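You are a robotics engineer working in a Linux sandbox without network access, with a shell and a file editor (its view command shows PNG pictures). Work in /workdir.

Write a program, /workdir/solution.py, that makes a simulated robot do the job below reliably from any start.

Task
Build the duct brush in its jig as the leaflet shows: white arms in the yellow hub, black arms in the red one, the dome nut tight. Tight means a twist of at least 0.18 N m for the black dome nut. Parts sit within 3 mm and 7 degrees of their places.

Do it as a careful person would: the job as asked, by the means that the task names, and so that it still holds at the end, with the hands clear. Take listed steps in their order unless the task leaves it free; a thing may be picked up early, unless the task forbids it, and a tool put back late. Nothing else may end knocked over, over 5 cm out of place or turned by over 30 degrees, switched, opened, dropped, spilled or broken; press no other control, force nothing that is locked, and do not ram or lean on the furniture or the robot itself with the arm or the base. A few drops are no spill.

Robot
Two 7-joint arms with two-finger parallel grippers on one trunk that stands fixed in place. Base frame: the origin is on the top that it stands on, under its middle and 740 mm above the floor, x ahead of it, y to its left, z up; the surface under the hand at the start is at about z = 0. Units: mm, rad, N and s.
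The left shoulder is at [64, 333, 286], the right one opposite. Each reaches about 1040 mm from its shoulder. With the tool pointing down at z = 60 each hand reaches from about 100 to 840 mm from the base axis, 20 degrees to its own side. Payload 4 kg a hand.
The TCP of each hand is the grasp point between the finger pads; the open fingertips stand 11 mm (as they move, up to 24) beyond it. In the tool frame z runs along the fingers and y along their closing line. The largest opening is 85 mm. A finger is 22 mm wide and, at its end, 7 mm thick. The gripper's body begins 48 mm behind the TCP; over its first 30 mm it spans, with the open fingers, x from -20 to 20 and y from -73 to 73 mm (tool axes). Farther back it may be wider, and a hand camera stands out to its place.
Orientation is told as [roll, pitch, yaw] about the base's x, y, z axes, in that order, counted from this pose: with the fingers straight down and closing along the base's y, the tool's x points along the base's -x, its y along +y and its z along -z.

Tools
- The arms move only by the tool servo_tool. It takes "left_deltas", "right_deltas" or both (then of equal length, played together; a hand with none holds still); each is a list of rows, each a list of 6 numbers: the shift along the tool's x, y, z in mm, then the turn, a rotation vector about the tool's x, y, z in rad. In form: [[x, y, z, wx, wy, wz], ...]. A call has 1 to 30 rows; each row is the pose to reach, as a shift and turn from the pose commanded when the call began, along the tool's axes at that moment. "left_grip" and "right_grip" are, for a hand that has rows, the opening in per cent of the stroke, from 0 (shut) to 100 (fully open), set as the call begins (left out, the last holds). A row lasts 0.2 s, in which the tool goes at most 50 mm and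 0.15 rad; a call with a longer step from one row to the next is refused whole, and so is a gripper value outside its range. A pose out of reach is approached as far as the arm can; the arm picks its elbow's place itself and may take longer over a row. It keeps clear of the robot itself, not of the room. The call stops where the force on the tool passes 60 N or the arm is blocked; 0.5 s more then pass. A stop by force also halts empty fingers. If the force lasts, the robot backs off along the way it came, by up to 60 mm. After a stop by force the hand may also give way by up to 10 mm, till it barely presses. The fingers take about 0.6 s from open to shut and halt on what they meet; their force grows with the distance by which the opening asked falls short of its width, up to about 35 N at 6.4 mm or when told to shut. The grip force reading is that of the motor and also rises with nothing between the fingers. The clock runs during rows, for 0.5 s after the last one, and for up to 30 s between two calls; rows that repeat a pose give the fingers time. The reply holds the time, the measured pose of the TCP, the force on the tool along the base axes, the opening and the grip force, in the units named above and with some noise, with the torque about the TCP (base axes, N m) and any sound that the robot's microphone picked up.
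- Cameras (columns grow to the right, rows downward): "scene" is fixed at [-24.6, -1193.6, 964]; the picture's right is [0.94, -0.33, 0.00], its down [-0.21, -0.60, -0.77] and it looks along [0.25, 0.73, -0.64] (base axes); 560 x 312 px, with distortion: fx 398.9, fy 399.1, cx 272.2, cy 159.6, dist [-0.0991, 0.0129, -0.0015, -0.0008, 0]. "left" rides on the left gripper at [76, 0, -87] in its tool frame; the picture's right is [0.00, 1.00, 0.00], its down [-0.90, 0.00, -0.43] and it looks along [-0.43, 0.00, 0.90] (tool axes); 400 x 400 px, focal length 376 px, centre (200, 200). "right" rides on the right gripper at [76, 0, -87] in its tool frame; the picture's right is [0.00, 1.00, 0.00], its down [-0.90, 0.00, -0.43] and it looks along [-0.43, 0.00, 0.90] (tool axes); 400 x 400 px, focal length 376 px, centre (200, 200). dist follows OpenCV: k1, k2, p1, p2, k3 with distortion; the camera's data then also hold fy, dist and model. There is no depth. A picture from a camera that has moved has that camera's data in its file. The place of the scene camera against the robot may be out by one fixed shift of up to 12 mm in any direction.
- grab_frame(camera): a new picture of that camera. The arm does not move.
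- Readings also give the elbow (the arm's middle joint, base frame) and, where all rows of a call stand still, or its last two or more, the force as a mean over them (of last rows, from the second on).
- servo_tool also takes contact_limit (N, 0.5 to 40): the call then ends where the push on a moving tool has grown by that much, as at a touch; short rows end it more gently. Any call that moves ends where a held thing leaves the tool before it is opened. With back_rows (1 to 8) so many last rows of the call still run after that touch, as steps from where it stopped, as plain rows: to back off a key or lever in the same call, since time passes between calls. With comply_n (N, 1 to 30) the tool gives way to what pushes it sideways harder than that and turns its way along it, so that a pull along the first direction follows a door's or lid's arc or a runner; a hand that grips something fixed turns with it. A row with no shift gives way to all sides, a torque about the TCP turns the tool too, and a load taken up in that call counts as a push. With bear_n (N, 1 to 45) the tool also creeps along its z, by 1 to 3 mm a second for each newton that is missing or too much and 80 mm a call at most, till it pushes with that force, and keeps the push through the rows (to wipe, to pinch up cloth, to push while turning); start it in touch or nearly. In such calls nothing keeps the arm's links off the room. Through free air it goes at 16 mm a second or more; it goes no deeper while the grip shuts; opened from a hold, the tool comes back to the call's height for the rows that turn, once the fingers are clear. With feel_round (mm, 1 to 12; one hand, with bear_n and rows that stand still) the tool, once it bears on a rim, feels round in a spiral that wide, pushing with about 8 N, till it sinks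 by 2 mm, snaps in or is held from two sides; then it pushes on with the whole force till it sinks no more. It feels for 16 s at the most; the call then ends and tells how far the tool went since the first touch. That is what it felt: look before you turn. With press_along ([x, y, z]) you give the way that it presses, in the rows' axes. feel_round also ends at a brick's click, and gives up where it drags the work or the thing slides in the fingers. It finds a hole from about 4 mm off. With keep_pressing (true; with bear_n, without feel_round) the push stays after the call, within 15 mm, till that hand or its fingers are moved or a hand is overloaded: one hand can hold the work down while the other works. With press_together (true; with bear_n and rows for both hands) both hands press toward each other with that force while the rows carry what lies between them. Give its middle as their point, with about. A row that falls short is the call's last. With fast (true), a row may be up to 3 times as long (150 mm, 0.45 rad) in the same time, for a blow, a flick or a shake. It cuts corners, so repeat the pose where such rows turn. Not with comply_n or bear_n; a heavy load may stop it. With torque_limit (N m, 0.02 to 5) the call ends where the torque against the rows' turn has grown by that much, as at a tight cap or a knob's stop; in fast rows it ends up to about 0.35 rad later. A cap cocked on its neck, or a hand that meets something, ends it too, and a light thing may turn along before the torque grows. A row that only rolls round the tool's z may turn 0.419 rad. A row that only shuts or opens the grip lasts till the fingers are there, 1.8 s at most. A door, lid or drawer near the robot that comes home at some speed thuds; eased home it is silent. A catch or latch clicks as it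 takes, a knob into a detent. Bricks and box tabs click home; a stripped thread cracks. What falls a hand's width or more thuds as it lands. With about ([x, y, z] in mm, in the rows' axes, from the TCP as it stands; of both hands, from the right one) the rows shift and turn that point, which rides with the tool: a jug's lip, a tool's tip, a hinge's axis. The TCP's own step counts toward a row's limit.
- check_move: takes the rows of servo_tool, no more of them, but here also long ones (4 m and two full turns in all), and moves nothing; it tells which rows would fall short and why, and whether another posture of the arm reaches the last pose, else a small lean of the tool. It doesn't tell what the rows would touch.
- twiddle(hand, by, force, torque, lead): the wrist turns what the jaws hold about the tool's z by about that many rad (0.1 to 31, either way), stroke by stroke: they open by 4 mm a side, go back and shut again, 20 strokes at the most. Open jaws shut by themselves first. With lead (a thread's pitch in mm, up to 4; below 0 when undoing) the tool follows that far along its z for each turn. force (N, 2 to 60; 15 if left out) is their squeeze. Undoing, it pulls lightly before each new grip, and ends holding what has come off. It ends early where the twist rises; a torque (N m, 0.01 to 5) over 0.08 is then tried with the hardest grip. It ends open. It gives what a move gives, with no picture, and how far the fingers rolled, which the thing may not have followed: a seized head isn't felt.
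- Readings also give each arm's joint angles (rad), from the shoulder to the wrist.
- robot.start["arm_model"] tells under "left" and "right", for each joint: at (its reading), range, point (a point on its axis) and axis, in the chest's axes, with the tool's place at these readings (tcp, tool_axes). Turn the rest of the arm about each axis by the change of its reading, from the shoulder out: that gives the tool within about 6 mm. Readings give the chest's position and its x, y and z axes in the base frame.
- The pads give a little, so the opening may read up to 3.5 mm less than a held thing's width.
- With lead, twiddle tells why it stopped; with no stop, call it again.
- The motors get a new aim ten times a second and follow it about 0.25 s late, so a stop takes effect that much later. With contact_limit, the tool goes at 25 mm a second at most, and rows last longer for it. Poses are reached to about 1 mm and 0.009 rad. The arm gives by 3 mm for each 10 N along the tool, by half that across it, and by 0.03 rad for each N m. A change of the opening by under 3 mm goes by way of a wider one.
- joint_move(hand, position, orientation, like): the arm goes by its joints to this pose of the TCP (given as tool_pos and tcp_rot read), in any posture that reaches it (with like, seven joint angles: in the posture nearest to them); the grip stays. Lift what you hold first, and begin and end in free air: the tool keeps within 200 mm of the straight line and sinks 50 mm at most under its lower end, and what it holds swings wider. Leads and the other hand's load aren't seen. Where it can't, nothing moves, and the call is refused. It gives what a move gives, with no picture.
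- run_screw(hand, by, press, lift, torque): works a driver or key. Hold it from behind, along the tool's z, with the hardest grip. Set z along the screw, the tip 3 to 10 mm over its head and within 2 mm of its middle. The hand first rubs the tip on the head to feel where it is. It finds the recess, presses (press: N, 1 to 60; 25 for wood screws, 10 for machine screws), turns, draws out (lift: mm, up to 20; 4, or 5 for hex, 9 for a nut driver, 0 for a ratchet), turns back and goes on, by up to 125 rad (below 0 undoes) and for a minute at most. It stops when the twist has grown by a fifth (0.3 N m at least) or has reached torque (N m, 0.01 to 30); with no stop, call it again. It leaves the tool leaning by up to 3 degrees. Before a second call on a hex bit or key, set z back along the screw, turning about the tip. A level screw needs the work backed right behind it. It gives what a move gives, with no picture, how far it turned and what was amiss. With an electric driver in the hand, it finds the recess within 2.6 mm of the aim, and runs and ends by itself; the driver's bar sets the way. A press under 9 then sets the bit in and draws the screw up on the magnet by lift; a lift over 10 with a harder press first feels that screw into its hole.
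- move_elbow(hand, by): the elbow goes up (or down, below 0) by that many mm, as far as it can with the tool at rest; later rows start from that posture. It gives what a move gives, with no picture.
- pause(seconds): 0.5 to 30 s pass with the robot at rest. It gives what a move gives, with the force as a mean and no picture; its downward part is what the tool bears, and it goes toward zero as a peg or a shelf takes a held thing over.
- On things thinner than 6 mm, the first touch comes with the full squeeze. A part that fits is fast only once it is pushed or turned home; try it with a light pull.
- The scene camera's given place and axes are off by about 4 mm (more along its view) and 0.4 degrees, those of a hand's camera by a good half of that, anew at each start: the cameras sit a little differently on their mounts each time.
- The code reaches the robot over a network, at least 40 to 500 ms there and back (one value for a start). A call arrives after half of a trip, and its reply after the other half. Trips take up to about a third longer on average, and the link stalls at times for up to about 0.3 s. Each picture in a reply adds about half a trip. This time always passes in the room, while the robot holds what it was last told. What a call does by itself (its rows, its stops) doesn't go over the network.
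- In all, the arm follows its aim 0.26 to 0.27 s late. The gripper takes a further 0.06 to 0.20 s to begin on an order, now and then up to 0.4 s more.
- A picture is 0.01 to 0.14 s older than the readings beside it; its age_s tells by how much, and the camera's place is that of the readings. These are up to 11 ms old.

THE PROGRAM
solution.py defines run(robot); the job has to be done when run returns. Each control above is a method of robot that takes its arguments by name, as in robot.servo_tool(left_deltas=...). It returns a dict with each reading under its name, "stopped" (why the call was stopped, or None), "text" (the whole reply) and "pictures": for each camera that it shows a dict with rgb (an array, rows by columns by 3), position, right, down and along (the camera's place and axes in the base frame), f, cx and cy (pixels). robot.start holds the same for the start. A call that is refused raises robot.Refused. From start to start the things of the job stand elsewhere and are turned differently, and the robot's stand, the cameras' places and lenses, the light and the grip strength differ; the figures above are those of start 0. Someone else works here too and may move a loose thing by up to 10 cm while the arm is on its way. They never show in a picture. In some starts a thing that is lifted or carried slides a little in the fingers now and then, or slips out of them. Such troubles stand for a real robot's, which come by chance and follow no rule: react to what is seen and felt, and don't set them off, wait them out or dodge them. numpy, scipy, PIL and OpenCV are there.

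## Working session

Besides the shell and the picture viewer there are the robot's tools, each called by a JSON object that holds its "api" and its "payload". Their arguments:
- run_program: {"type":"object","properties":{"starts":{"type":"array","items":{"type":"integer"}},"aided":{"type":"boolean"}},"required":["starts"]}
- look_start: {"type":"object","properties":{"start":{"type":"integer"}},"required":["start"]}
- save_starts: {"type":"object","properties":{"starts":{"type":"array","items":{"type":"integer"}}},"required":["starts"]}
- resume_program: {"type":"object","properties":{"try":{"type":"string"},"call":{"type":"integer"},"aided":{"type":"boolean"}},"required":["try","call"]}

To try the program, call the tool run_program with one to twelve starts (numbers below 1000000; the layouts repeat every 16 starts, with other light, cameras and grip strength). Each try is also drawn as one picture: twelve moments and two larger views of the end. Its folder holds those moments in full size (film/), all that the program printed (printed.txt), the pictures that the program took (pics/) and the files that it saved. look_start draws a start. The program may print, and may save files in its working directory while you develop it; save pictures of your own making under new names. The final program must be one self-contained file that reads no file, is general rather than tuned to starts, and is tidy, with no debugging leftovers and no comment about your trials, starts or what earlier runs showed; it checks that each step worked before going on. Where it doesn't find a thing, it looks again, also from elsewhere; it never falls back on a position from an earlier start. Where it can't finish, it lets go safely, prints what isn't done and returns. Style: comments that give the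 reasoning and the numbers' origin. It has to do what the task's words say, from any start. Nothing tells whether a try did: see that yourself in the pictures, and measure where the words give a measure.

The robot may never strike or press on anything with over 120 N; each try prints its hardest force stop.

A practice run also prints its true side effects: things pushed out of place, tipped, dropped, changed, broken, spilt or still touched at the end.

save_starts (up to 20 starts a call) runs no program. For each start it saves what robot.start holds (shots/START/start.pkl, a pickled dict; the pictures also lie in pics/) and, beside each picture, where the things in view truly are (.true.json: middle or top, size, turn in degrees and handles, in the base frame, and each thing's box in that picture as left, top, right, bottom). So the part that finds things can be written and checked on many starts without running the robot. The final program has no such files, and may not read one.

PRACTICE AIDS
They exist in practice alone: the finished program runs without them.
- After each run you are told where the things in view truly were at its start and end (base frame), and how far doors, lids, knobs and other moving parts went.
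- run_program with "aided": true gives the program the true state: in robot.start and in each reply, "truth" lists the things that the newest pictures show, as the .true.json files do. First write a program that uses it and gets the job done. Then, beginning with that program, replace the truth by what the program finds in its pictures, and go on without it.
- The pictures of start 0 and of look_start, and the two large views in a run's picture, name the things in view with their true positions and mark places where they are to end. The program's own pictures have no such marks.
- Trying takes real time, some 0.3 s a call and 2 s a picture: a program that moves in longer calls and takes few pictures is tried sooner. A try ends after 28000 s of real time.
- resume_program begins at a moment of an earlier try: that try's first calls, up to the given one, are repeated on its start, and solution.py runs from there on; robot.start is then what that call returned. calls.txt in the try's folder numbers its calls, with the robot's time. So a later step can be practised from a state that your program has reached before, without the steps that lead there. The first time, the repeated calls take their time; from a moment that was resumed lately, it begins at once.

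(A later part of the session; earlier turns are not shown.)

{"api": "run_program", "payload": {"starts": [44,45,46,47,49,52,54,57], "aided": true}}

```text
start 44: the program crashed; ended at 0 s after 0 calls; force stops 0; side effects: none; picture: runs/022_start44/film.png
truly, at the start (base frame, mm): round jig middle [356.0, -160.0, 21.0], turned -90.0 degrees; hexagon arbor middle [142.0, 24.0, 58.0], turned -60.0 degrees; yellow hub middle [463.0, 258.0, 21.0], turned -169.0 degrees; white brush arm middle [298.0, 56.0, 24.0], turned -150.0 degrees; white brush arm middle [557.0, 131.0, 15.0], turned 44.0 degrees; white brush arm middle [213.0, -71.0, 15.0], turned -122.0 degrees; white brush arm middle [171.0, 182.0, 16.0], turned -165.0 degrees; white brush arm middle [277.0, 314.0, 15.0], turned 115.0 degrees; white brush arm middle [424.0, 105.0, 24.0], turned -7.0 degrees; red hub middle [206.0, -513.0, 21.0], turned 162.0 degrees; black brush arm middle [317.0, -390.0, 24.0], turned 100.0 degrees; black brush arm middle [178.0, -378.0, 15.0], turned -72.0 degrees; black brush arm middle [241.0, -269.0, 15.0], turned -21.0 degrees; black brush arm middle [388.0, -385.0, 24.0], turned -90.0 degrees; black brush arm middle [484.0, -151.0, 15.0], turned -83.0 degrees; grey cover disc middle [426.0, -587.0, 15.0], turned 55.0 degrees
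truly, at the end (base frame, mm): round jig middle [356.0, -160.0, 21.0], turned -90.0 degrees; hexagon arbor middle [142.0, 24.0, 58.0], turned -60.0 degrees; yellow hub middle [463.0, 258.0, 21.0], turned -169.0 degrees; white brush arm middle [298.0, 56.0, 24.0], turned -150.0 degrees; white brush arm middle [557.0, 131.0, 15.0], turned 44.0 degrees; white brush arm middle [213.0, -71.0, 15.0], turned -122.0 degrees; white brush arm middle [171.0, 182.0, 16.0], turned -165.0 degrees; white brush arm middle [277.0, 314.0, 15.0], turned 115.0 degrees; white brush arm middle [424.0, 105.0, 24.0], turned -7.0 degrees; red hub middle [206.0, -513.0, 21.0], turned 162.0 degrees; black brush arm middle [317.0, -390.0, 24.0], turned 100.0 degrees; black brush arm middle [178.0, -378.0, 15.0], turned -72.0 degrees; black brush arm middle [241.0, -269.0, 15.0], turned -21.0 degrees; black brush arm middle [388.0, -385.0, 24.0], turned -90.0 degrees; black brush arm middle [484.0, -151.0, 15.0], turned -83.0 degrees; grey cover disc middle [426.0, -587.0, 15.0], turned 55.0 degrees
Traceback (most recent call last):
  File "solution.py", line 2215, in run
    try: _run0(robot)
         ~~~~~^^^^^^^
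  File "solution.py", line 2106, in run
    builder.build()
    ~~~~~~~~~~~~~^^
  File "solution.py", line 2082, in build
    self.prepare()
    ~~~~~~~~~~~~^^
  File "solution.py", line 2075, in prepare
    self.persist(self.get_ready)
    ~~~~~~~~~~~~^^^^^^^^^^^^^^^^
  File "solution.py", line 2165, in w
    if before: before(*a, **k)
               ~~~~~~^^^^^^^^^
  File "solution.py", line 2184, in _snap
    L('STEP', step.__name__, s.to_do[:1], 'cpu %.0f' % _time.process_time())
    ~^^^^^^^^^^^^^^^^^^^^^^^^^^^^^^^^^^^^^^^^^^^^^^^^^^^^^^^^^^^^^^^^^^^^^^^
  File "solution.py", line 2118, in L
    def L(*a): print(f"[{_S['n']} {_S['t']:.0f}]", *a, file=_log)
               ~~~~~^^^^^^^^^^^^^^^^^^^^^^^^^^^^^^^^^^^^^^^^^^^^^
TypeError: print() got an unexpected keyword argument 'file'

During handling of the above exception, another exception occurred:

Traceback (most recent call last):
  File "solution.py", line 2217, in run
    L(_tb.format_exc()); print(_tb.format_exc()[-200:])
    ~^^^^^^^^^^^^^^^^^^
  File "solution.py", line 2118, in L
    def L(*a): print(f"[{_S['n']} {_S['t']:.0f}]", *a, file=_log)
               ~~~~~^^^^^^^^^^^^^^^^^^^^^^^^^^^^^^^^^^^^^^^^^^^^^
TypeError: print() got an unexpected keyword argument 'file'

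During handling of the above exception, another exception occurred:

Traceback (most recent call last):
  File "solution.py", line 2219, in run
    _save(); print('time %.0f calls %d shots %d cpu %.0f elbow-wall %.0f' % (_S['t'], _S['n'], len(_S['shots']), _time.process_time(), _S['wall']))
             ~~~~~^^^^^^^^^^^^^^^^^^^^^^^^^^^^^^^^^^^^^^^^^^^^^^^^^^^^^^^^^^^^^^^^^^^^^^^^^^^^^^^^^^^^^^^^^^^^^^^^^^^^^^^^^^^^^^^^^^^^^^^^^^^^^^^^^
  File "solution.py", line 2234, in print
    L('PRINT', *a)
    ~^^^^^^^^^^^^^
  File "solution.py", line 2118, in L
    def L(*a): print(f"[{_S['n']} {_S['t']:.0f}]", *a, file=_log)
               ~~~~~^^^^^^^^^^^^^^^^^^^^^^^^^^^^^^^^^^^^^^^^^^^^^
TypeError: print() got an unexpected keyword argument 'file'

start 45: the program crashed; ended at 0 s after 0 calls; force stops 0; side effects: none; picture: runs/022_start45/film.png
truly, at the start (base frame, mm): round jig middle [329.0, -201.0, 21.0], turned 50.0 degrees; hexagon arbor middle [500.0, 66.0, 67.0], turned 175.0 degrees; white brush arm middle [196.0, 143.0, 15.0], turned -77.0 degrees; white brush arm middle [144.0, -12.0, 15.0], turned -178.0 degrees; white brush arm middle [503.0, 288.0, 17.0], turned 79.0 degrees; white brush arm middle [493.0, 164.0, 24.0], turned -67.0 degrees; white brush arm middle [458.0, -91.0, 15.0], turned -82.0 degrees; white brush arm middle [577.0, 110.0, 15.0], turned 59.0 degrees; red hub middle [289.0, -563.0, 23.0], turned -9.0 degrees; black brush arm middle [256.0, -385.0, 24.0], turned -90.0 degrees; black brush arm middle [300.0, -385.0, 24.0], turned -90.0 degrees; black brush arm middle [192.0, -499.0, 15.0], turned -107.0 degrees; black brush arm middle [194.0, -286.0, 15.0], turned 92.0 degrees; black brush arm middle [363.0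, -370.0, 24.0], turned 124.0 degrees; black brush arm middle [475.0, -373.0, 24.0], turned 117.0 degrees; grey cover disc middle [459.0, -579.0, 16.0], turned 6.0 degrees
truly, at the end (base frame, mm): round jig middle [329.0, -201.0, 21.0], turned 50.0 degrees; hexagon arbor middle [500.0, 66.0, 67.0], turned 175.0 degrees; white brush arm middle [196.0, 143.0, 15.0], turned -77.0 degrees; white brush arm middle [144.0, -12.0, 15.0], turned -178.0 degrees; white brush arm middle [503.0, 288.0, 17.0], turned 79.0 degrees; white brush arm middle [493.0, 164.0, 24.0], turned -67.0 degrees; white brush arm middle [458.0, -91.0, 15.0], turned -82.0 degrees; white brush arm middle [577.0, 110.0, 15.0], turned 59.0 degrees; red hub middle [289.0, -563.0, 23.0], turned -9.0 degrees; black brush arm middle [256.0, -385.0, 24.0], turned -90.0 degrees; black brush arm middle [300.0, -385.0, 24.0], turned -90.0 degrees; black brush arm middle [192.0, -499.0, 15.0], turned -107.0 degrees; black brush arm middle [194.0, -286.0, 15.0], turned 92.0 degrees; black brush arm middle [363.0, -370.0, 24.0], turned 124.0 degrees; black brush arm middle [475.0, -373.0, 24.0], turned 117.0 degrees; grey cover disc middle [459.0, -579.0, 16.0], turned 6.0 degrees
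Traceback (most recent call last):
  File "solution.py", line 2215, in run
    try: _run0(robot)
         ~~~~~^^^^^^^
  File "solution.py", line 2106, in run
    builder.build()
    ~~~~~~~~~~~~~^^
  File "solution.py", line 2082, in build
    self.prepare()
    ~~~~~~~~~~~~^^
  File "solution.py", line 2075, in prepare
    self.persist(self.get_ready)
    ~~~~~~~~~~~~^^^^^^^^^^^^^^^^
  File "solution.py", line 2165, in w
    if before: before(*a, **k)
               ~~~~~~^^^^^^^^^
  File "solution.py", line 2184, in _snap
    L('STEP', step.__name__, s.to_do[:1], 'cpu %.0f' % _time.process_time())
    ~^^^^^^^^^^^^^^^^^^^^^^^^^^^^^^^^^^^^^^^^^^^^^^^^^^^^^^^^^^^^^^^^^^^^^^^
  File "solution.py", line 2118, in L
    def L(*a): print(f"[{_S['n']} {_S['t']:.0f}]", *a, file=_log)
               ~~~~~^^^^^^^^^^^^^^^^^^^^^^^^^^^^^^^^^^^^^^^^^^^^^
TypeError: print() got an unexpected keyword argument 'file'

During handling of the above exception, another exception occurred:

Traceback (most recent call last):
  File "solution.py", line 2217, in run
    L(_tb.format_exc()); print(_tb.format_exc()[-200:])
    ~^^^^^^^^^^^^^^^^^^
  File "solution.py", line 2118, in L
    def L(*a): print(f"[{_S['n']} {_S['t']:.0f}]", *a, file=_log)
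               ~~~~~^^^^^^^^^^^^^^^^^^^^^^^^^^^^^^^^^^^^^^^^^^^^^
TypeError: print() got an unexpected keyword argument 'file'

During handling of the above exception, another exception occurred:

Traceback (most recent call last):
  File "solution.py", line 2219, in run
    _save(); print('time %.0f calls %d shots %d cpu %.0f elbow-wall %.0f' % (_S['t'], _S['n'], len(_S['shots']), _time.process_time(), _S['wall']))
             ~~~~~^^^^^^^^^^^^^^^^^^^^^^^^^^^^^^^^^^^^^^^^^^^^^^^^^^^^^^^^^^^^^^^^^^^^^^^^^^^^^^^^^^^^^^^^^^^^^^^^^^^^^^^^^^^^^^^^^^^^^^^^^^^^^^^^^
  File "solution.py", line 2234, in print
    L('PRINT', *a)
    ~^^^^^^^^^^^^^
  File "solution.py", line 2118, in L
    def L(*a): print(f"[{_S['n']} {_S['t']:.0f}]", *a, file=_log)
               ~~~~~^^^^^^^^^^^^^^^^^^^^^^^^^^^^^^^^^^^^^^^^^^^^^
TypeError: print() got an unexpected keyword argument 'file'

start 46: the program crashed; ended at 0 s after 0 calls; force stops 0; side effects: none; picture: runs/022_start46/film.png
truly, at the start (base frame, mm): round jig middle [376.0, 171.0, 21.0], turned 112.0 degrees; hexagon arbor middle [410.0, 433.0, 67.0], turned 1.0 degrees; yellow hub middle [295.0, 599.0, 14.0], turned -134.0 degrees; white brush arm middle [216.0, 268.0, 19.0], turned 79.0 degrees; white brush arm middle [221.0, 364.0, 18.0], turned -12.0 degrees; white brush arm middle [498.0, 406.0, 24.0], turned 81.0 degrees; white brush arm middle [389.0, 352.0, 24.0], turned -97.0 degrees; white brush arm middle [550.0, 402.0, 15.0], turned 89.0 degrees; red hub middle [303.0, -273.0, 22.0], turned 85.0 degrees; black brush arm middle [164.0, -89.0, 15.0], turned -144.0 degrees; black brush arm middle [222.0, 69.0, 15.0], turned 136.0 degrees; black brush arm middle [239.0, -171.0, 20.0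], turned -14.0 degrees; black brush arm middle [472.0, -326.0, 15.0], turned -111.0 degrees; black brush arm middle [432.0, -85.0, 24.0], turned -90.0 degrees; black brush arm middle [434.0, 1.0, 15.0], turned -173.0 degrees; grey cover disc middle [426.0, -213.0, 18.0], turned -90.0 degrees
truly, at the end (base frame, mm): round jig middle [376.0, 171.0, 21.0], turned 112.0 degrees; hexagon arbor middle [410.0, 433.0, 67.0], turned 1.0 degrees; yellow hub middle [295.0, 599.0, 14.0], turned -134.0 degrees; white brush arm middle [216.0, 268.0, 19.0], turned 79.0 degrees; white brush arm middle [221.0, 364.0, 18.0], turned -12.0 degrees; white brush arm middle [498.0, 406.0, 24.0], turned 81.0 degrees; white brush arm middle [389.0, 352.0, 24.0], turned -97.0 degrees; white brush arm middle [550.0, 402.0, 15.0], turned 89.0 degrees; red hub middle [303.0, -273.0, 22.0], turned 85.0 degrees; black brush arm middle [164.0, -89.0, 15.0], turned -144.0 degrees; black brush arm middle [222.0, 69.0, 15.0], turned 136.0 degrees; black brush arm middle [239.0, -171.0, 20.0], turned -14.0 degrees; black brush arm middle [472.0, -326.0, 15.0], turned -111.0 degrees; black brush arm middle [432.0, -85.0, 24.0], turned -90.0 degrees; black brush arm middle [434.0, 1.0, 15.0], turned -173.0 degrees; grey cover disc middle [426.0, -213.0, 18.0], turned -90.0 degrees
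Traceback (most recent call last):
  File "solution.py", line 2215, in run
    try: _run0(robot)
         ~~~~~^^^^^^^
  File "solution.py", line 2106, in run
    builder.build()
    ~~~~~~~~~~~~~^^
  File "solution.py", line 2082, in build
    self.prepare()
    ~~~~~~~~~~~~^^
  File "solution.py", line 2075, in prepare
    self.persist(self.get_ready)
    ~~~~~~~~~~~~^^^^^^^^^^^^^^^^
  File "solution.py", line 2165, in w
    if before: before(*a, **k)
               ~~~~~~^^^^^^^^^
  File "solution.py", line 2184, in _snap
    L('STEP', step.__name__, s.to_do[:1], 'cpu %.0f' % _time.process_time())
    ~^^^^^^^^^^^^^^^^^^^^^^^^^^^^^^^^^^^^^^^^^^^^^^^^^^^^^^^^^^^^^^^^^^^^^^^
  File "solution.py", line 2118, in L
    def L(*a): print(f"[{_S['n']} {_S['t']:.0f}]", *a, file=_log)
               ~~~~~^^^^^^^^^^^^^^^^^^^^^^^^^^^^^^^^^^^^^^^^^^^^^
TypeError: print() got an unexpected keyword argument 'file'

During handling of the above exception, another exception occurred:

Traceback (most recent call last):
  File "solution.py", line 2217, in run
    L(_tb.format_exc()); print(_tb.format_exc()[-200:])
    ~^^^^^^^^^^^^^^^^^^
  File "solution.py", line 2118, in L
    def L(*a): print(f"[{_S['n']} {_S['t']:.0f}]", *a, file=_log)
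               ~~~~~^^^^^^^^^^^^^^^^^^^^^^^^^^^^^^^^^^^^^^^^^^^^^
TypeError: print() got an unexpected keyword argument 'file'

During handling of the above exception, another exception occurred:

Traceback (most recent call last):
  File "solution.py", line 2219, in run
    _save(); print('time %.0f calls %d shots %d cpu %.0f elbow-wall %.0f' % (_S['t'], _S['n'], len(_S['shots']), _time.process_time(), _S['wall']))
             ~~~~~^^^^^^^^^^^^^^^^^^^^^^^^^^^^^^^^^^^^^^^^^^^^^^^^^^^^^^^^^^^^^^^^^^^^^^^^^^^^^^^^^^^^^^^^^^^^^^^^^^^^^^^^^^^^^^^^^^^^^^^^^^^^^^^^^
  File "solution.py", line 2234, in print
    L('PRINT', *a)
    ~^^^^^^^^^^^^^
  File "solution.py", line 2118, in L
    def L(*a): print(f"[{_S['n']} {_S['t']:.0f}]", *a, file=_log)
               ~~~~~^^^^^^^^^^^^^^^^^^^^^^^^^^^^^^^^^^^^^^^^^^^^^
TypeError: print() got an unexpected keyword argument 'file'

start 47: the program crashed; ended at 0 s after 0 calls; force stops 0; side effects: none; picture: runs/022_start47/film.png
truly, at the start (base frame, mm): round jig middle [409.0, -122.0, 21.0], turned 109.0 degrees; hexagon arbor middle [371.0, 291.0, 58.0], turned 68.0 degrees; yellow hub middle [193.0, 133.0, 20.0], turned -176.0 degrees; white brush arm middle [184.0, 44.0, 17.0], turned 174.0 degrees; white brush arm middle [478.0, 312.0, 15.0], turned 95.0 degrees; white brush arm middle [254.0, -189.0, 15.0], turned 50.0 degrees; white brush arm middle [515.0, 125.0, 17.0], turned 117.0 degrees; white brush arm middle [432.0, 90.0, 24.0], turned 117.0 degrees; white brush arm middle [225.0, -75.0, 15.0], turned 112.0 degrees; red hub middle [284.0, -513.0, 23.0], turned -90.0 degrees; black brush arm middle [280.0, -279.0, 15.0], turned -156.0 degrees; black brush arm middle [269.0, -390.0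, 24.0], turned 46.0 degrees; black brush arm middle [148.0, -520.0, 15.0], turned -164.0 degrees; black brush arm middle [386.0, -362.0, 24.0], turned 90.0 degrees; black brush arm middle [432.0, -385.0, 24.0], turned -90.0 degrees; black brush arm middle [445.0, -274.0, 15.0], turned -167.0 degrees
truly, at the end (base frame, mm): round jig middle [409.0, -122.0, 21.0], turned 109.0 degrees; hexagon arbor middle [371.0, 291.0, 58.0], turned 68.0 degrees; yellow hub middle [193.0, 133.0, 20.0], turned -176.0 degrees; white brush arm middle [184.0, 44.0, 17.0], turned 174.0 degrees; white brush arm middle [478.0, 312.0, 15.0], turned 95.0 degrees; white brush arm middle [254.0, -189.0, 15.0], turned 50.0 degrees; white brush arm middle [515.0, 125.0, 17.0], turned 117.0 degrees; white brush arm middle [432.0, 90.0, 24.0], turned 117.0 degrees; white brush arm middle [225.0, -75.0, 15.0], turned 112.0 degrees; red hub middle [284.0, -513.0, 23.0], turned -90.0 degrees; black brush arm middle [280.0, -279.0, 15.0], turned -156.0 degrees; black brush arm middle [269.0, -390.0, 24.0], turned 46.0 degrees; black brush arm middle [148.0, -520.0, 15.0], turned -164.0 degrees; black brush arm middle [386.0, -362.0, 24.0], turned 90.0 degrees; black brush arm middle [432.0, -385.0, 24.0], turned -90.0 degrees; black brush arm middle [445.0, -274.0, 15.0], turned -167.0 degrees
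Traceback (most recent call last):
  File "solution.py", line 2215, in run
    try: _run0(robot)
         ~~~~~^^^^^^^
  File "solution.py", line 2106, in run
    builder.build()
    ~~~~~~~~~~~~~^^
  File "solution.py", line 2082, in build
    self.prepare()
    ~~~~~~~~~~~~^^
  File "solution.py", line 2075, in prepare
    self.persist(self.get_ready)
    ~~~~~~~~~~~~^^^^^^^^^^^^^^^^
  File "solution.py", line 2165, in w
    if before: before(*a, **k)
               ~~~~~~^^^^^^^^^
  File "solution.py", line 2184, in _snap
    L('STEP', step.__name__, s.to_do[:1], 'cpu %.0f' % _time.process_time())
    ~^^^^^^^^^^^^^^^^^^^^^^^^^^^^^^^^^^^^^^^^^^^^^^^^^^^^^^^^^^^^^^^^^^^^^^^
  File "solution.py", line 2118, in L
    def L(*a): print(f"[{_S['n']} {_S['t']:.0f}]", *a, file=_log)
               ~~~~~^^^^^^^^^^^^^^^^^^^^^^^^^^^^^^^^^^^^^^^^^^^^^
TypeError: print() got an unexpected keyword argument 'file'

During handling of the above exception, another exception occurred:

Traceback (most recent call last):
  File "solution.py", line 2217, in run
    L(_tb.format_exc()); print(_tb.format_exc()[-200:])
    ~^^^^^^^^^^^^^^^^^^
  File "solution.py", line 2118, in L
    def L(*a): print(f"[{_S['n']} {_S['t']:.0f}]", *a, file=_log)
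               ~~~~~^^^^^^^^^^^^^^^^^^^^^^^^^^^^^^^^^^^^^^^^^^^^^
TypeError: print() got an unexpected keyword argument 'file'

During handling of the above exception, another exception occurred:

Traceback (most recent call last):
  File "solution.py", line 2219, in run
    _save(); print('time %.0f calls %d shots %d cpu %.0f elbow-wall %.0f' % (_S['t'], _S['n'], len(_S['shots']), _time.process_time(), _S['wall']))
             ~~~~~^^^^^^^^^^^^^^^^^^^^^^^^^^^^^^^^^^^^^^^^^^^^^^^^^^^^^^^^^^^^^^^^^^^^^^^^^^^^^^^^^^^^^^^^^^^^^^^^^^^^^^^^^^^^^^^^^^^^^^^^^^^^^^^^^
  File "solution.py", line 2234, in print
    L('PRINT', *a)
    ~^^^^^^^^^^^^^
  File "solution.py", line 2118, in L
    def L(*a): print(f"[{_S['n']} {_S['t']:.0f}]", *a, file=_log)
               ~~~~~^^^^^^^^^^^^^^^^^^^^^^^^^^^^^^^^^^^^^^^^^^^^^
TypeError: print() got an unexpected keyword argument 'file'

start 49: the program crashed; ended at 0 s after 0 calls; force stops 0; side effects: none; picture: runs/022_start49/film.png
truly, at the start (base frame, mm): round jig middle [355.0, 24.0, 21.0], turned -60.0 degrees; hexagon arbor middle [596.0, 284.0, 58.0], turned 51.0 degrees; yellow hub middle [284.0, 393.0, 23.0], turned -90.0 degrees; white brush arm middle [471.0, 291.0, 24.0], turned -11.0 degrees; white brush arm middle [173.0, 341.0, 15.0], turned -130.0 degrees; white brush arm middle [164.0, 210.0, 15.0], turned 92.0 degrees; white brush arm middle [544.0, 394.0, 17.0], turned -11.0 degrees; white brush arm middle [396.0, 370.0, 24.0], turned -12.0 degrees; white brush arm middle [266.0, 166.0, 16.0], turned 177.0 degrees; red hub middle [284.0, -313.0, 23.0], turned -90.0 degrees; black brush arm middle [256.0, -185.0, 24.0], turned -90.0 degrees; black brush arm middle [203.0, -2.0, 15.0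], turned -89.0 degrees; black brush arm middle [344.0, -185.0, 24.0], turned -90.0 degrees; black brush arm middle [161.0, -176.0, 15.0], turned -150.0 degrees; black brush arm middle [432.0, -185.0, 24.0], turned -90.0 degrees; black brush arm middle [479.0, -219.0, 24.0], turned -101.0 degrees
truly, at the end (base frame, mm): round jig middle [355.0, 24.0, 21.0], turned -60.0 degrees; hexagon arbor middle [596.0, 284.0, 58.0], turned 51.0 degrees; yellow hub middle [284.0, 393.0, 23.0], turned -90.0 degrees; white brush arm middle [471.0, 291.0, 24.0], turned -11.0 degrees; white brush arm middle [173.0, 341.0, 15.0], turned -130.0 degrees; white brush arm middle [164.0, 210.0, 15.0], turned 92.0 degrees; white brush arm middle [544.0, 394.0, 17.0], turned -11.0 degrees; white brush arm middle [396.0, 370.0, 24.0], turned -12.0 degrees; white brush arm middle [266.0, 166.0, 16.0], turned 177.0 degrees; red hub middle [284.0, -313.0, 23.0], turned -90.0 degrees; black brush arm middle [256.0, -185.0, 24.0], turned -90.0 degrees; black brush arm middle [203.0, -2.0, 15.0], turned -89.0 degrees; black brush arm middle [344.0, -185.0, 24.0], turned -90.0 degrees; black brush arm middle [161.0, -176.0, 15.0], turned -150.0 degrees; black brush arm middle [432.0, -185.0, 24.0], turned -90.0 degrees; black brush arm middle [479.0, -219.0, 24.0], turned -101.0 degrees
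Traceback (most recent call last):
  File "solution.py", line 2215, in run
    try: _run0(robot)
         ~~~~~^^^^^^^
  File "solution.py", line 2106, in run
    builder.build()
    ~~~~~~~~~~~~~^^
  File "solution.py", line 2082, in build
    self.prepare()
    ~~~~~~~~~~~~^^
  File "solution.py", line 2075, in prepare
    self.persist(self.get_ready)
    ~~~~~~~~~~~~^^^^^^^^^^^^^^^^
  File "solution.py", line 2165, in w
    if before: before(*a, **k)
               ~~~~~~^^^^^^^^^
  File "solution.py", line 2184, in _snap
    L('STEP', step.__name__, s.to_do[:1], 'cpu %.0f' % _time.process_time())
    ~^^^^^^^^^^^^^^^^^^^^^^^^^^^^^^^^^^^^^^^^^^^^^^^^^^^^^^^^^^^^^^^^^^^^^^^
  File "solution.py", line 2118, in L
    def L(*a): print(f"[{_S['n']} {_S['t']:.0f}]", *a, file=_log)
               ~~~~~^^^^^^^^^^^^^^^^^^^^^^^^^^^^^^^^^^^^^^^^^^^^^
TypeError: print() got an unexpected keyword argument 'file'

During handling of the above exception, another exception occurred:

Traceback (most recent call last):
  File "solution.py", line 2217, in run
    L(_tb.format_exc()); print(_tb.format_exc()[-200:])
    ~^^^^^^^^^^^^^^^^^^
  File "solution.py", line 2118, in L
    def L(*a): print(f"[{_S['n']} {_S['t']:.0f}]", *a, file=_log)
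               ~~~~~^^^^^^^^^^^^^^^^^^^^^^^^^^^^^^^^^^^^^^^^^^^^^
TypeError: print() got an unexpected keyword argument 'file'

During handling of the above exception, another exception occurred:

Traceback (most recent call last):
  File "solution.py", line 2219, in run
    _save(); print('time %.0f calls %d shots %d cpu %.0f elbow-wall %.0f' % (_S['t'], _S['n'], len(_S['shots']), _time.process_time(), _S['wall']))
             ~~~~~^^^^^^^^^^^^^^^^^^^^^^^^^^^^^^^^^^^^^^^^^^^^^^^^^^^^^^^^^^^^^^^^^^^^^^^^^^^^^^^^^^^^^^^^^^^^^^^^^^^^^^^^^^^^^^^^^^^^^^^^^^^^^^^^^
  File "solution.py", line 2234, in print
    L('PRINT', *a)
    ~^^^^^^^^^^^^^
  File "solution.py", line 2118, in L
    def L(*a): print(f"[{_S['n']} {_S['t']:.0f}]", *a, file=_log)
               ~~~~~^^^^^^^^^^^^^^^^^^^^^^^^^^^^^^^^^^^^^^^^^^^^^
TypeError: print() got an unexpected keyword argument 'file'

start 52: the program crashed; ended at 0 s after 0 calls; force stops 0; side effects: none; picture: runs/022_start52/film.png
truly, at the start (base frame, mm): round jig middle [396.0, -178.0, 21.0], turned -88.0 degrees; hexagon arbor middle [538.0, 317.0, 11.0], turned 153.0 degrees; yellow hub middle [312.0, 110.0, 23.0], turned -175.0 degrees; white brush arm middle [344.0, 318.0, 15.0], turned 126.0 degrees; white brush arm middle [188.0, 93.0, 17.0], turned -180.0 degrees; white brush arm middle [127.0, 12.0, 15.0], turned -160.0 degrees; white brush arm middle [411.0, 145.0, 24.0], turned 94.0 degrees; white brush arm middle [566.0, 127.0, 16.0], turned -15.0 degrees; red hub middle [303.0, -559.0, 23.0], turned -72.0 degrees; black brush arm middle [235.0, -201.0, 15.0], turned 48.0 degrees; black brush arm middle [300.0, -385.0, 24.0], turned -90.0 degrees; black brush arm middle [344.0, -385.0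, 24.0], turned -90.0 degrees; black brush arm middle [187.0, -398.0, 15.0], turned -120.0 degrees; black brush arm middle [334.0, -286.0, 15.0], turned 15.0 degrees; black brush arm middle [442.0, -328.0, 24.0], turned 76.0 degrees; grey cover disc middle [426.0, -513.0, 18.0], turned -90.0 degrees
truly, at the end (base frame, mm): round jig middle [396.0, -178.0, 21.0], turned -88.0 degrees; hexagon arbor middle [538.0, 317.0, 11.0], turned 153.0 degrees; yellow hub middle [312.0, 110.0, 23.0], turned -175.0 degrees; white brush arm middle [344.0, 318.0, 15.0], turned 126.0 degrees; white brush arm middle [188.0, 93.0, 17.0], turned -180.0 degrees; white brush arm middle [127.0, 12.0, 15.0], turned -160.0 degrees; white brush arm middle [411.0, 145.0, 24.0], turned 94.0 degrees; white brush arm middle [566.0, 127.0, 16.0], turned -15.0 degrees; red hub middle [303.0, -559.0, 23.0], turned -72.0 degrees; black brush arm middle [235.0, -201.0, 15.0], turned 48.0 degrees; black brush arm middle [300.0, -385.0, 24.0], turned -90.0 degrees; black brush arm middle [344.0, -385.0, 24.0], turned -90.0 degrees; black brush arm middle [187.0, -398.0, 15.0], turned -120.0 degrees; black brush arm middle [334.0, -286.0, 15.0], turned 15.0 degrees; black brush arm middle [442.0, -328.0, 24.0], turned 76.0 degrees; grey cover disc middle [426.0, -513.0, 18.0], turned -90.0 degrees
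Traceback (most recent call last):
  File "solution.py", line 2215, in run
    try: _run0(robot)
         ~~~~~^^^^^^^
  File "solution.py", line 2106, in run
    builder.build()
    ~~~~~~~~~~~~~^^
  File "solution.py", line 2082, in build
    self.prepare()
    ~~~~~~~~~~~~^^
  File "solution.py", line 2075, in prepare
    self.persist(self.get_ready)
    ~~~~~~~~~~~~^^^^^^^^^^^^^^^^
  File "solution.py", line 2165, in w
    if before: before(*a, **k)
               ~~~~~~^^^^^^^^^
  File "solution.py", line 2184, in _snap
    L('STEP', step.__name__, s.to_do[:1], 'cpu %.0f' % _time.process_time())
    ~^^^^^^^^^^^^^^^^^^^^^^^^^^^^^^^^^^^^^^^^^^^^^^^^^^^^^^^^^^^^^^^^^^^^^^^
  File "solution.py", line 2118, in L
    def L(*a): print(f"[{_S['n']} {_S['t']:.0f}]", *a, file=_log)
               ~~~~~^^^^^^^^^^^^^^^^^^^^^^^^^^^^^^^^^^^^^^^^^^^^^
TypeError: print() got an unexpected keyword argument 'file'

During handling of the above exception, another exception occurred:

Traceback (most recent call last):
  File "solution.py", line 2217, in run
    L(_tb.format_exc()); print(_tb.format_exc()[-200:])
    ~^^^^^^^^^^^^^^^^^^
  File "solution.py", line 2118, in L
    def L(*a): print(f"[{_S['n']} {_S['t']:.0f}]", *a, file=_log)
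               ~~~~~^^^^^^^^^^^^^^^^^^^^^^^^^^^^^^^^^^^^^^^^^^^^^
TypeError: print() got an unexpected keyword argument 'file'

During handling of the above exception, another exception occurred:

Traceback (most recent call last):
  File "solution.py", line 2219, in run
    _save(); print('time %.0f calls %d shots %d cpu %.0f elbow-wall %.0f' % (_S['t'], _S['n'], len(_S['shots']), _time.process_time(), _S['wall']))
             ~~~~~^^^^^^^^^^^^^^^^^^^^^^^^^^^^^^^^^^^^^^^^^^^^^^^^^^^^^^^^^^^^^^^^^^^^^^^^^^^^^^^^^^^^^^^^^^^^^^^^^^^^^^^^^^^^^^^^^^^^^^^^^^^^^^^^^
  File "solution.py", line 2234, in print
    L('PRINT', *a)
    ~^^^^^^^^^^^^^
  File "solution.py", line 2118, in L
    def L(*a): print(f"[{_S['n']} {_S['t']:.0f}]", *a, file=_log)
               ~~~~~^^^^^^^^^^^^^^^^^^^^^^^^^^^^^^^^^^^^^^^^^^^^^
TypeError: print() got an unexpected keyword argument 'file'

start 54: the program crashed; ended at 0 s after 0 calls; force stops 0; side effects: none; picture: runs/022_start54/film.png
truly, at the start (base frame, mm): round jig middle [280.0, 34.0, 21.0], turned 130.0 degrees; hexagon arbor middle [130.0, 264.0, 58.0], turned 44.0 degrees; yellow hub middle [223.0, 435.0, 23.0], turned 20.0 degrees; white brush arm middle [381.0, 338.0, 24.0], turned 5.0 degrees; white brush arm middle [132.0, 184.0, 15.0], turned 177.0 degrees; white brush arm middle [443.0, 46.0, 15.0], turned -25.0 degrees; white brush arm middle [577.0, 269.0, 15.0], turned 72.0 degrees; white brush arm middle [584.0, 373.0, 15.0], turned -16.0 degrees; white brush arm middle [476.0, 474.0, 24.0], turned 73.0 degrees; red hub middle [284.0, -313.0, 23.0], turned -90.0 degrees; black brush arm middle [300.0, -185.0, 24.0], turned -90.0 degrees; black brush arm middle [392.0, -166.0, 24.0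], turned 0.0 degrees; black brush arm middle [373.0, 162.0, 15.0], turned 3.0 degrees; black brush arm middle [169.0, -344.0, 15.0], turned -137.0 degrees; black brush arm middle [441.0, -212.0, 24.0], turned -174.0 degrees; grey cover disc middle [419.0, -324.0, 18.0], turned 111.0 degrees
truly, at the end (base frame, mm): round jig middle [280.0, 34.0, 21.0], turned 130.0 degrees; hexagon arbor middle [130.0, 264.0, 58.0], turned 44.0 degrees; yellow hub middle [223.0, 435.0, 23.0], turned 20.0 degrees; white brush arm middle [381.0, 338.0, 24.0], turned 5.0 degrees; white brush arm middle [132.0, 184.0, 15.0], turned 177.0 degrees; white brush arm middle [443.0, 46.0, 15.0], turned -25.0 degrees; white brush arm middle [577.0, 269.0, 15.0], turned 72.0 degrees; white brush arm middle [584.0, 373.0, 15.0], turned -16.0 degrees; white brush arm middle [476.0, 474.0, 24.0], turned 73.0 degrees; red hub middle [284.0, -313.0, 23.0], turned -90.0 degrees; black brush arm middle [300.0, -185.0, 24.0], turned -90.0 degrees; black brush arm middle [392.0, -166.0, 24.0], turned 0.0 degrees; black brush arm middle [373.0, 162.0, 15.0], turned 3.0 degrees; black brush arm middle [169.0, -344.0, 15.0], turned -137.0 degrees; black brush arm middle [441.0, -212.0, 24.0], turned -174.0 degrees; grey cover disc middle [419.0, -324.0, 18.0], turned 111.0 degrees
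Traceback (most recent call last):
  File "solution.py", line 2215, in run
    try: _run0(robot)
         ~~~~~^^^^^^^
  File "solution.py", line 2106, in run
    builder.build()
    ~~~~~~~~~~~~~^^
  File "solution.py", line 2082, in build
    self.prepare()
    ~~~~~~~~~~~~^^
  File "solution.py", line 2075, in prepare
    self.persist(self.get_ready)
    ~~~~~~~~~~~~^^^^^^^^^^^^^^^^
  File "solution.py", line 2165, in w
    if before: before(*a, **k)
               ~~~~~~^^^^^^^^^
  File "solution.py", line 2184, in _snap
    L('STEP', step.__name__, s.to_do[:1], 'cpu %.0f' % _time.process_time())
    ~^^^^^^^^^^^^^^^^^^^^^^^^^^^^^^^^^^^^^^^^^^^^^^^^^^^^^^^^^^^^^^^^^^^^^^^
  File "solution.py", line 2118, in L
    def L(*a): print(f"[{_S['n']} {_S['t']:.0f}]", *a, file=_log)
               ~~~~~^^^^^^^^^^^^^^^^^^^^^^^^^^^^^^^^^^^^^^^^^^^^^
TypeError: print() got an unexpected keyword argument 'file'

During handling of the above exception, another exception occurred:

Traceback (most recent call last):
  File "solution.py", line 2217, in run
    L(_tb.format_exc()); print(_tb.format_exc()[-200:])
    ~^^^^^^^^^^^^^^^^^^
  File "solution.py", line 2118, in L
    def L(*a): print(f"[{_S['n']} {_S['t']:.0f}]", *a, file=_log)
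               ~~~~~^^^^^^^^^^^^^^^^^^^^^^^^^^^^^^^^^^^^^^^^^^^^^
TypeError: print() got an unexpected keyword argument 'file'

During handling of the above exception, another exception occurred:

Traceback (most recent call last):
  File "solution.py", line 2219, in run
    _save(); print('time %.0f calls %d shots %d cpu %.0f elbow-wall %.0f' % (_S['t'], _S['n'], len(_S['shots']), _time.process_time(), _S['wall']))
             ~~~~~^^^^^^^^^^^^^^^^^^^^^^^^^^^^^^^^^^^^^^^^^^^^^^^^^^^^^^^^^^^^^^^^^^^^^^^^^^^^^^^^^^^^^^^^^^^^^^^^^^^^^^^^^^^^^^^^^^^^^^^^^^^^^^^^^
  File "solution.py", line 2234, in print
    L('PRINT', *a)
    ~^^^^^^^^^^^^^
  File "solution.py", line 2118, in L
    def L(*a): print(f"[{_S['n']} {_S['t']:.0f}]", *a, file=_log)
               ~~~~~^^^^^^^^^^^^^^^^^^^^^^^^^^^^^^^^^^^^^^^^^^^^^
TypeError: print() got an unexpected keyword argument 'file'

start 57: the program crashed; ended at 0 s after 0 calls; force stops 0; side effects: none; picture: runs/022_start57/film.png
truly, at the start (base frame, mm): round jig middle [356.0, 40.0, 21.0], turned -90.0 degrees; hexagon arbor middle [298.0, 353.0, 67.0], turned -121.0 degrees; yellow hub middle [255.0, 493.0, 19.0], turned -92.0 degrees; white brush arm middle [364.0, 442.0, 24.0], turned 99.0 degrees; white brush arm middle [471.0, 134.0, 15.0], turned 84.0 degrees; white brush arm middle [181.0, 376.0, 15.0], turned -139.0 degrees; white brush arm middle [263.0, 169.0, 16.0], turned 178.0 degrees; white brush arm middle [427.0, 283.0, 24.0], turned -119.0 degrees; white brush arm middle [540.0, 484.0, 16.0], turned 8.0 degrees; red hub middle [189.0, -360.0, 19.0], turned 119.0 degrees; black brush arm middle [212.0, -2.0, 15.0], turned 136.0 degrees; black brush arm middle [309.0, -165.0, 24.0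], turned 161.0 degrees; black brush arm middle [193.0, -228.0, 24.0], turned 171.0 degrees; black brush arm middle [385.0, -186.0, 24.0], turned -89.0 degrees; black brush arm middle [205.0, -127.0, 15.0], turned 77.0 degrees; black brush arm middle [459.0, -117.0, 21.0], turned -88.0 degrees
truly, at the end (base frame, mm): round jig middle [356.0, 40.0, 21.0], turned -90.0 degrees; hexagon arbor middle [298.0, 353.0, 67.0], turned -121.0 degrees; yellow hub middle [255.0, 493.0, 19.0], turned -92.0 degrees; white brush arm middle [364.0, 442.0, 24.0], turned 99.0 degrees; white brush arm middle [471.0, 134.0, 15.0], turned 84.0 degrees; white brush arm middle [181.0, 376.0, 15.0], turned -139.0 degrees; white brush arm middle [263.0, 169.0, 16.0], turned 178.0 degrees; white brush arm middle [427.0, 283.0, 24.0], turned -119.0 degrees; white brush arm middle [540.0, 484.0, 16.0], turned 8.0 degrees; red hub middle [189.0, -360.0, 19.0], turned 119.0 degrees; black brush arm middle [212.0, -2.0, 15.0], turned 136.0 degrees; black brush arm middle [309.0, -165.0, 24.0], turned 161.0 degrees; black brush arm middle [193.0, -228.0, 24.0], turned 171.0 degrees; black brush arm middle [385.0, -186.0, 24.0], turned -89.0 degrees; black brush arm middle [205.0, -127.0, 15.0], turned 77.0 degrees; black brush arm middle [459.0, -117.0, 21.0], turned -88.0 degrees
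Traceback (most recent call last):
  File "solution.py", line 2215, in run
    try: _run0(robot)
         ~~~~~^^^^^^^
  File "solution.py", line 2106, in run
    builder.build()
    ~~~~~~~~~~~~~^^
  File "solution.py", line 2082, in build
    self.prepare()
    ~~~~~~~~~~~~^^
  File "solution.py", line 2075, in prepare
    self.persist(self.get_ready)
    ~~~~~~~~~~~~^^^^^^^^^^^^^^^^
  File "solution.py", line 2165, in w
    if before: before(*a, **k)
               ~~~~~~^^^^^^^^^
  File "solution.py", line 2184, in _snap
    L('STEP', step.__name__, s.to_do[:1], 'cpu %.0f' % _time.process_time())
    ~^^^^^^^^^^^^^^^^^^^^^^^^^^^^^^^^^^^^^^^^^^^^^^^^^^^^^^^^^^^^^^^^^^^^^^^
  File "solution.py", line 2118, in L
    def L(*a): print(f"[{_S['n']} {_S['t']:.0f}]", *a, file=_log)
               ~~~~~^^^^^^^^^^^^^^^^^^^^^^^^^^^^^^^^^^^^^^^^^^^^^
TypeError: print() got an unexpected keyword argument 'file'

During handling of the above exception, another exception occurred:

Traceback (most recent call last):
  File "solution.py", line 2217, in run
    L(_tb.format_exc()); print(_tb.format_exc()[-200:])
    ~^^^^^^^^^^^^^^^^^^
  File "solution.py", line 2118, in L
    def L(*a): print(f"[{_S['n']} {_S['t']:.0f}]", *a, file=_log)
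               ~~~~~^^^^^^^^^^^^^^^^^^^^^^^^^^^^^^^^^^^^^^^^^^^^^
TypeError: print() got an unexpected keyword argument 'file'

During handling of the above exception, another exception occurred:

Traceback (most recent call last):
  File "solution.py", line 2219, in run
    _save(); print('time %.0f calls %d shots %d cpu %.0f elbow-wall %.0f' % (_S['t'], _S['n'], len(_S['shots']), _time.process_time(), _S['wall']))
             ~~~~~^^^^^^^^^^^^^^^^^^^^^^^^^^^^^^^^^^^^^^^^^^^^^^^^^^^^^^^^^^^^^^^^^^^^^^^^^^^^^^^^^^^^^^^^^^^^^^^^^^^^^^^^^^^^^^^^^^^^^^^^^^^^^^^^^
  File "solution.py", line 2234, in print
    L('PRINT', *a)
    ~^^^^^^^^^^^^^
  File "solution.py", line 2118, in L
    def L(*a): print(f"[{_S['n']} {_S['t']:.0f}]", *a, file=_log)
               ~~~~~^^^^^^^^^^^^^^^^^^^^^^^^^^^^^^^^^^^^^^^^^^^^^
TypeError: print() got an unexpected keyword argument 'file'
```

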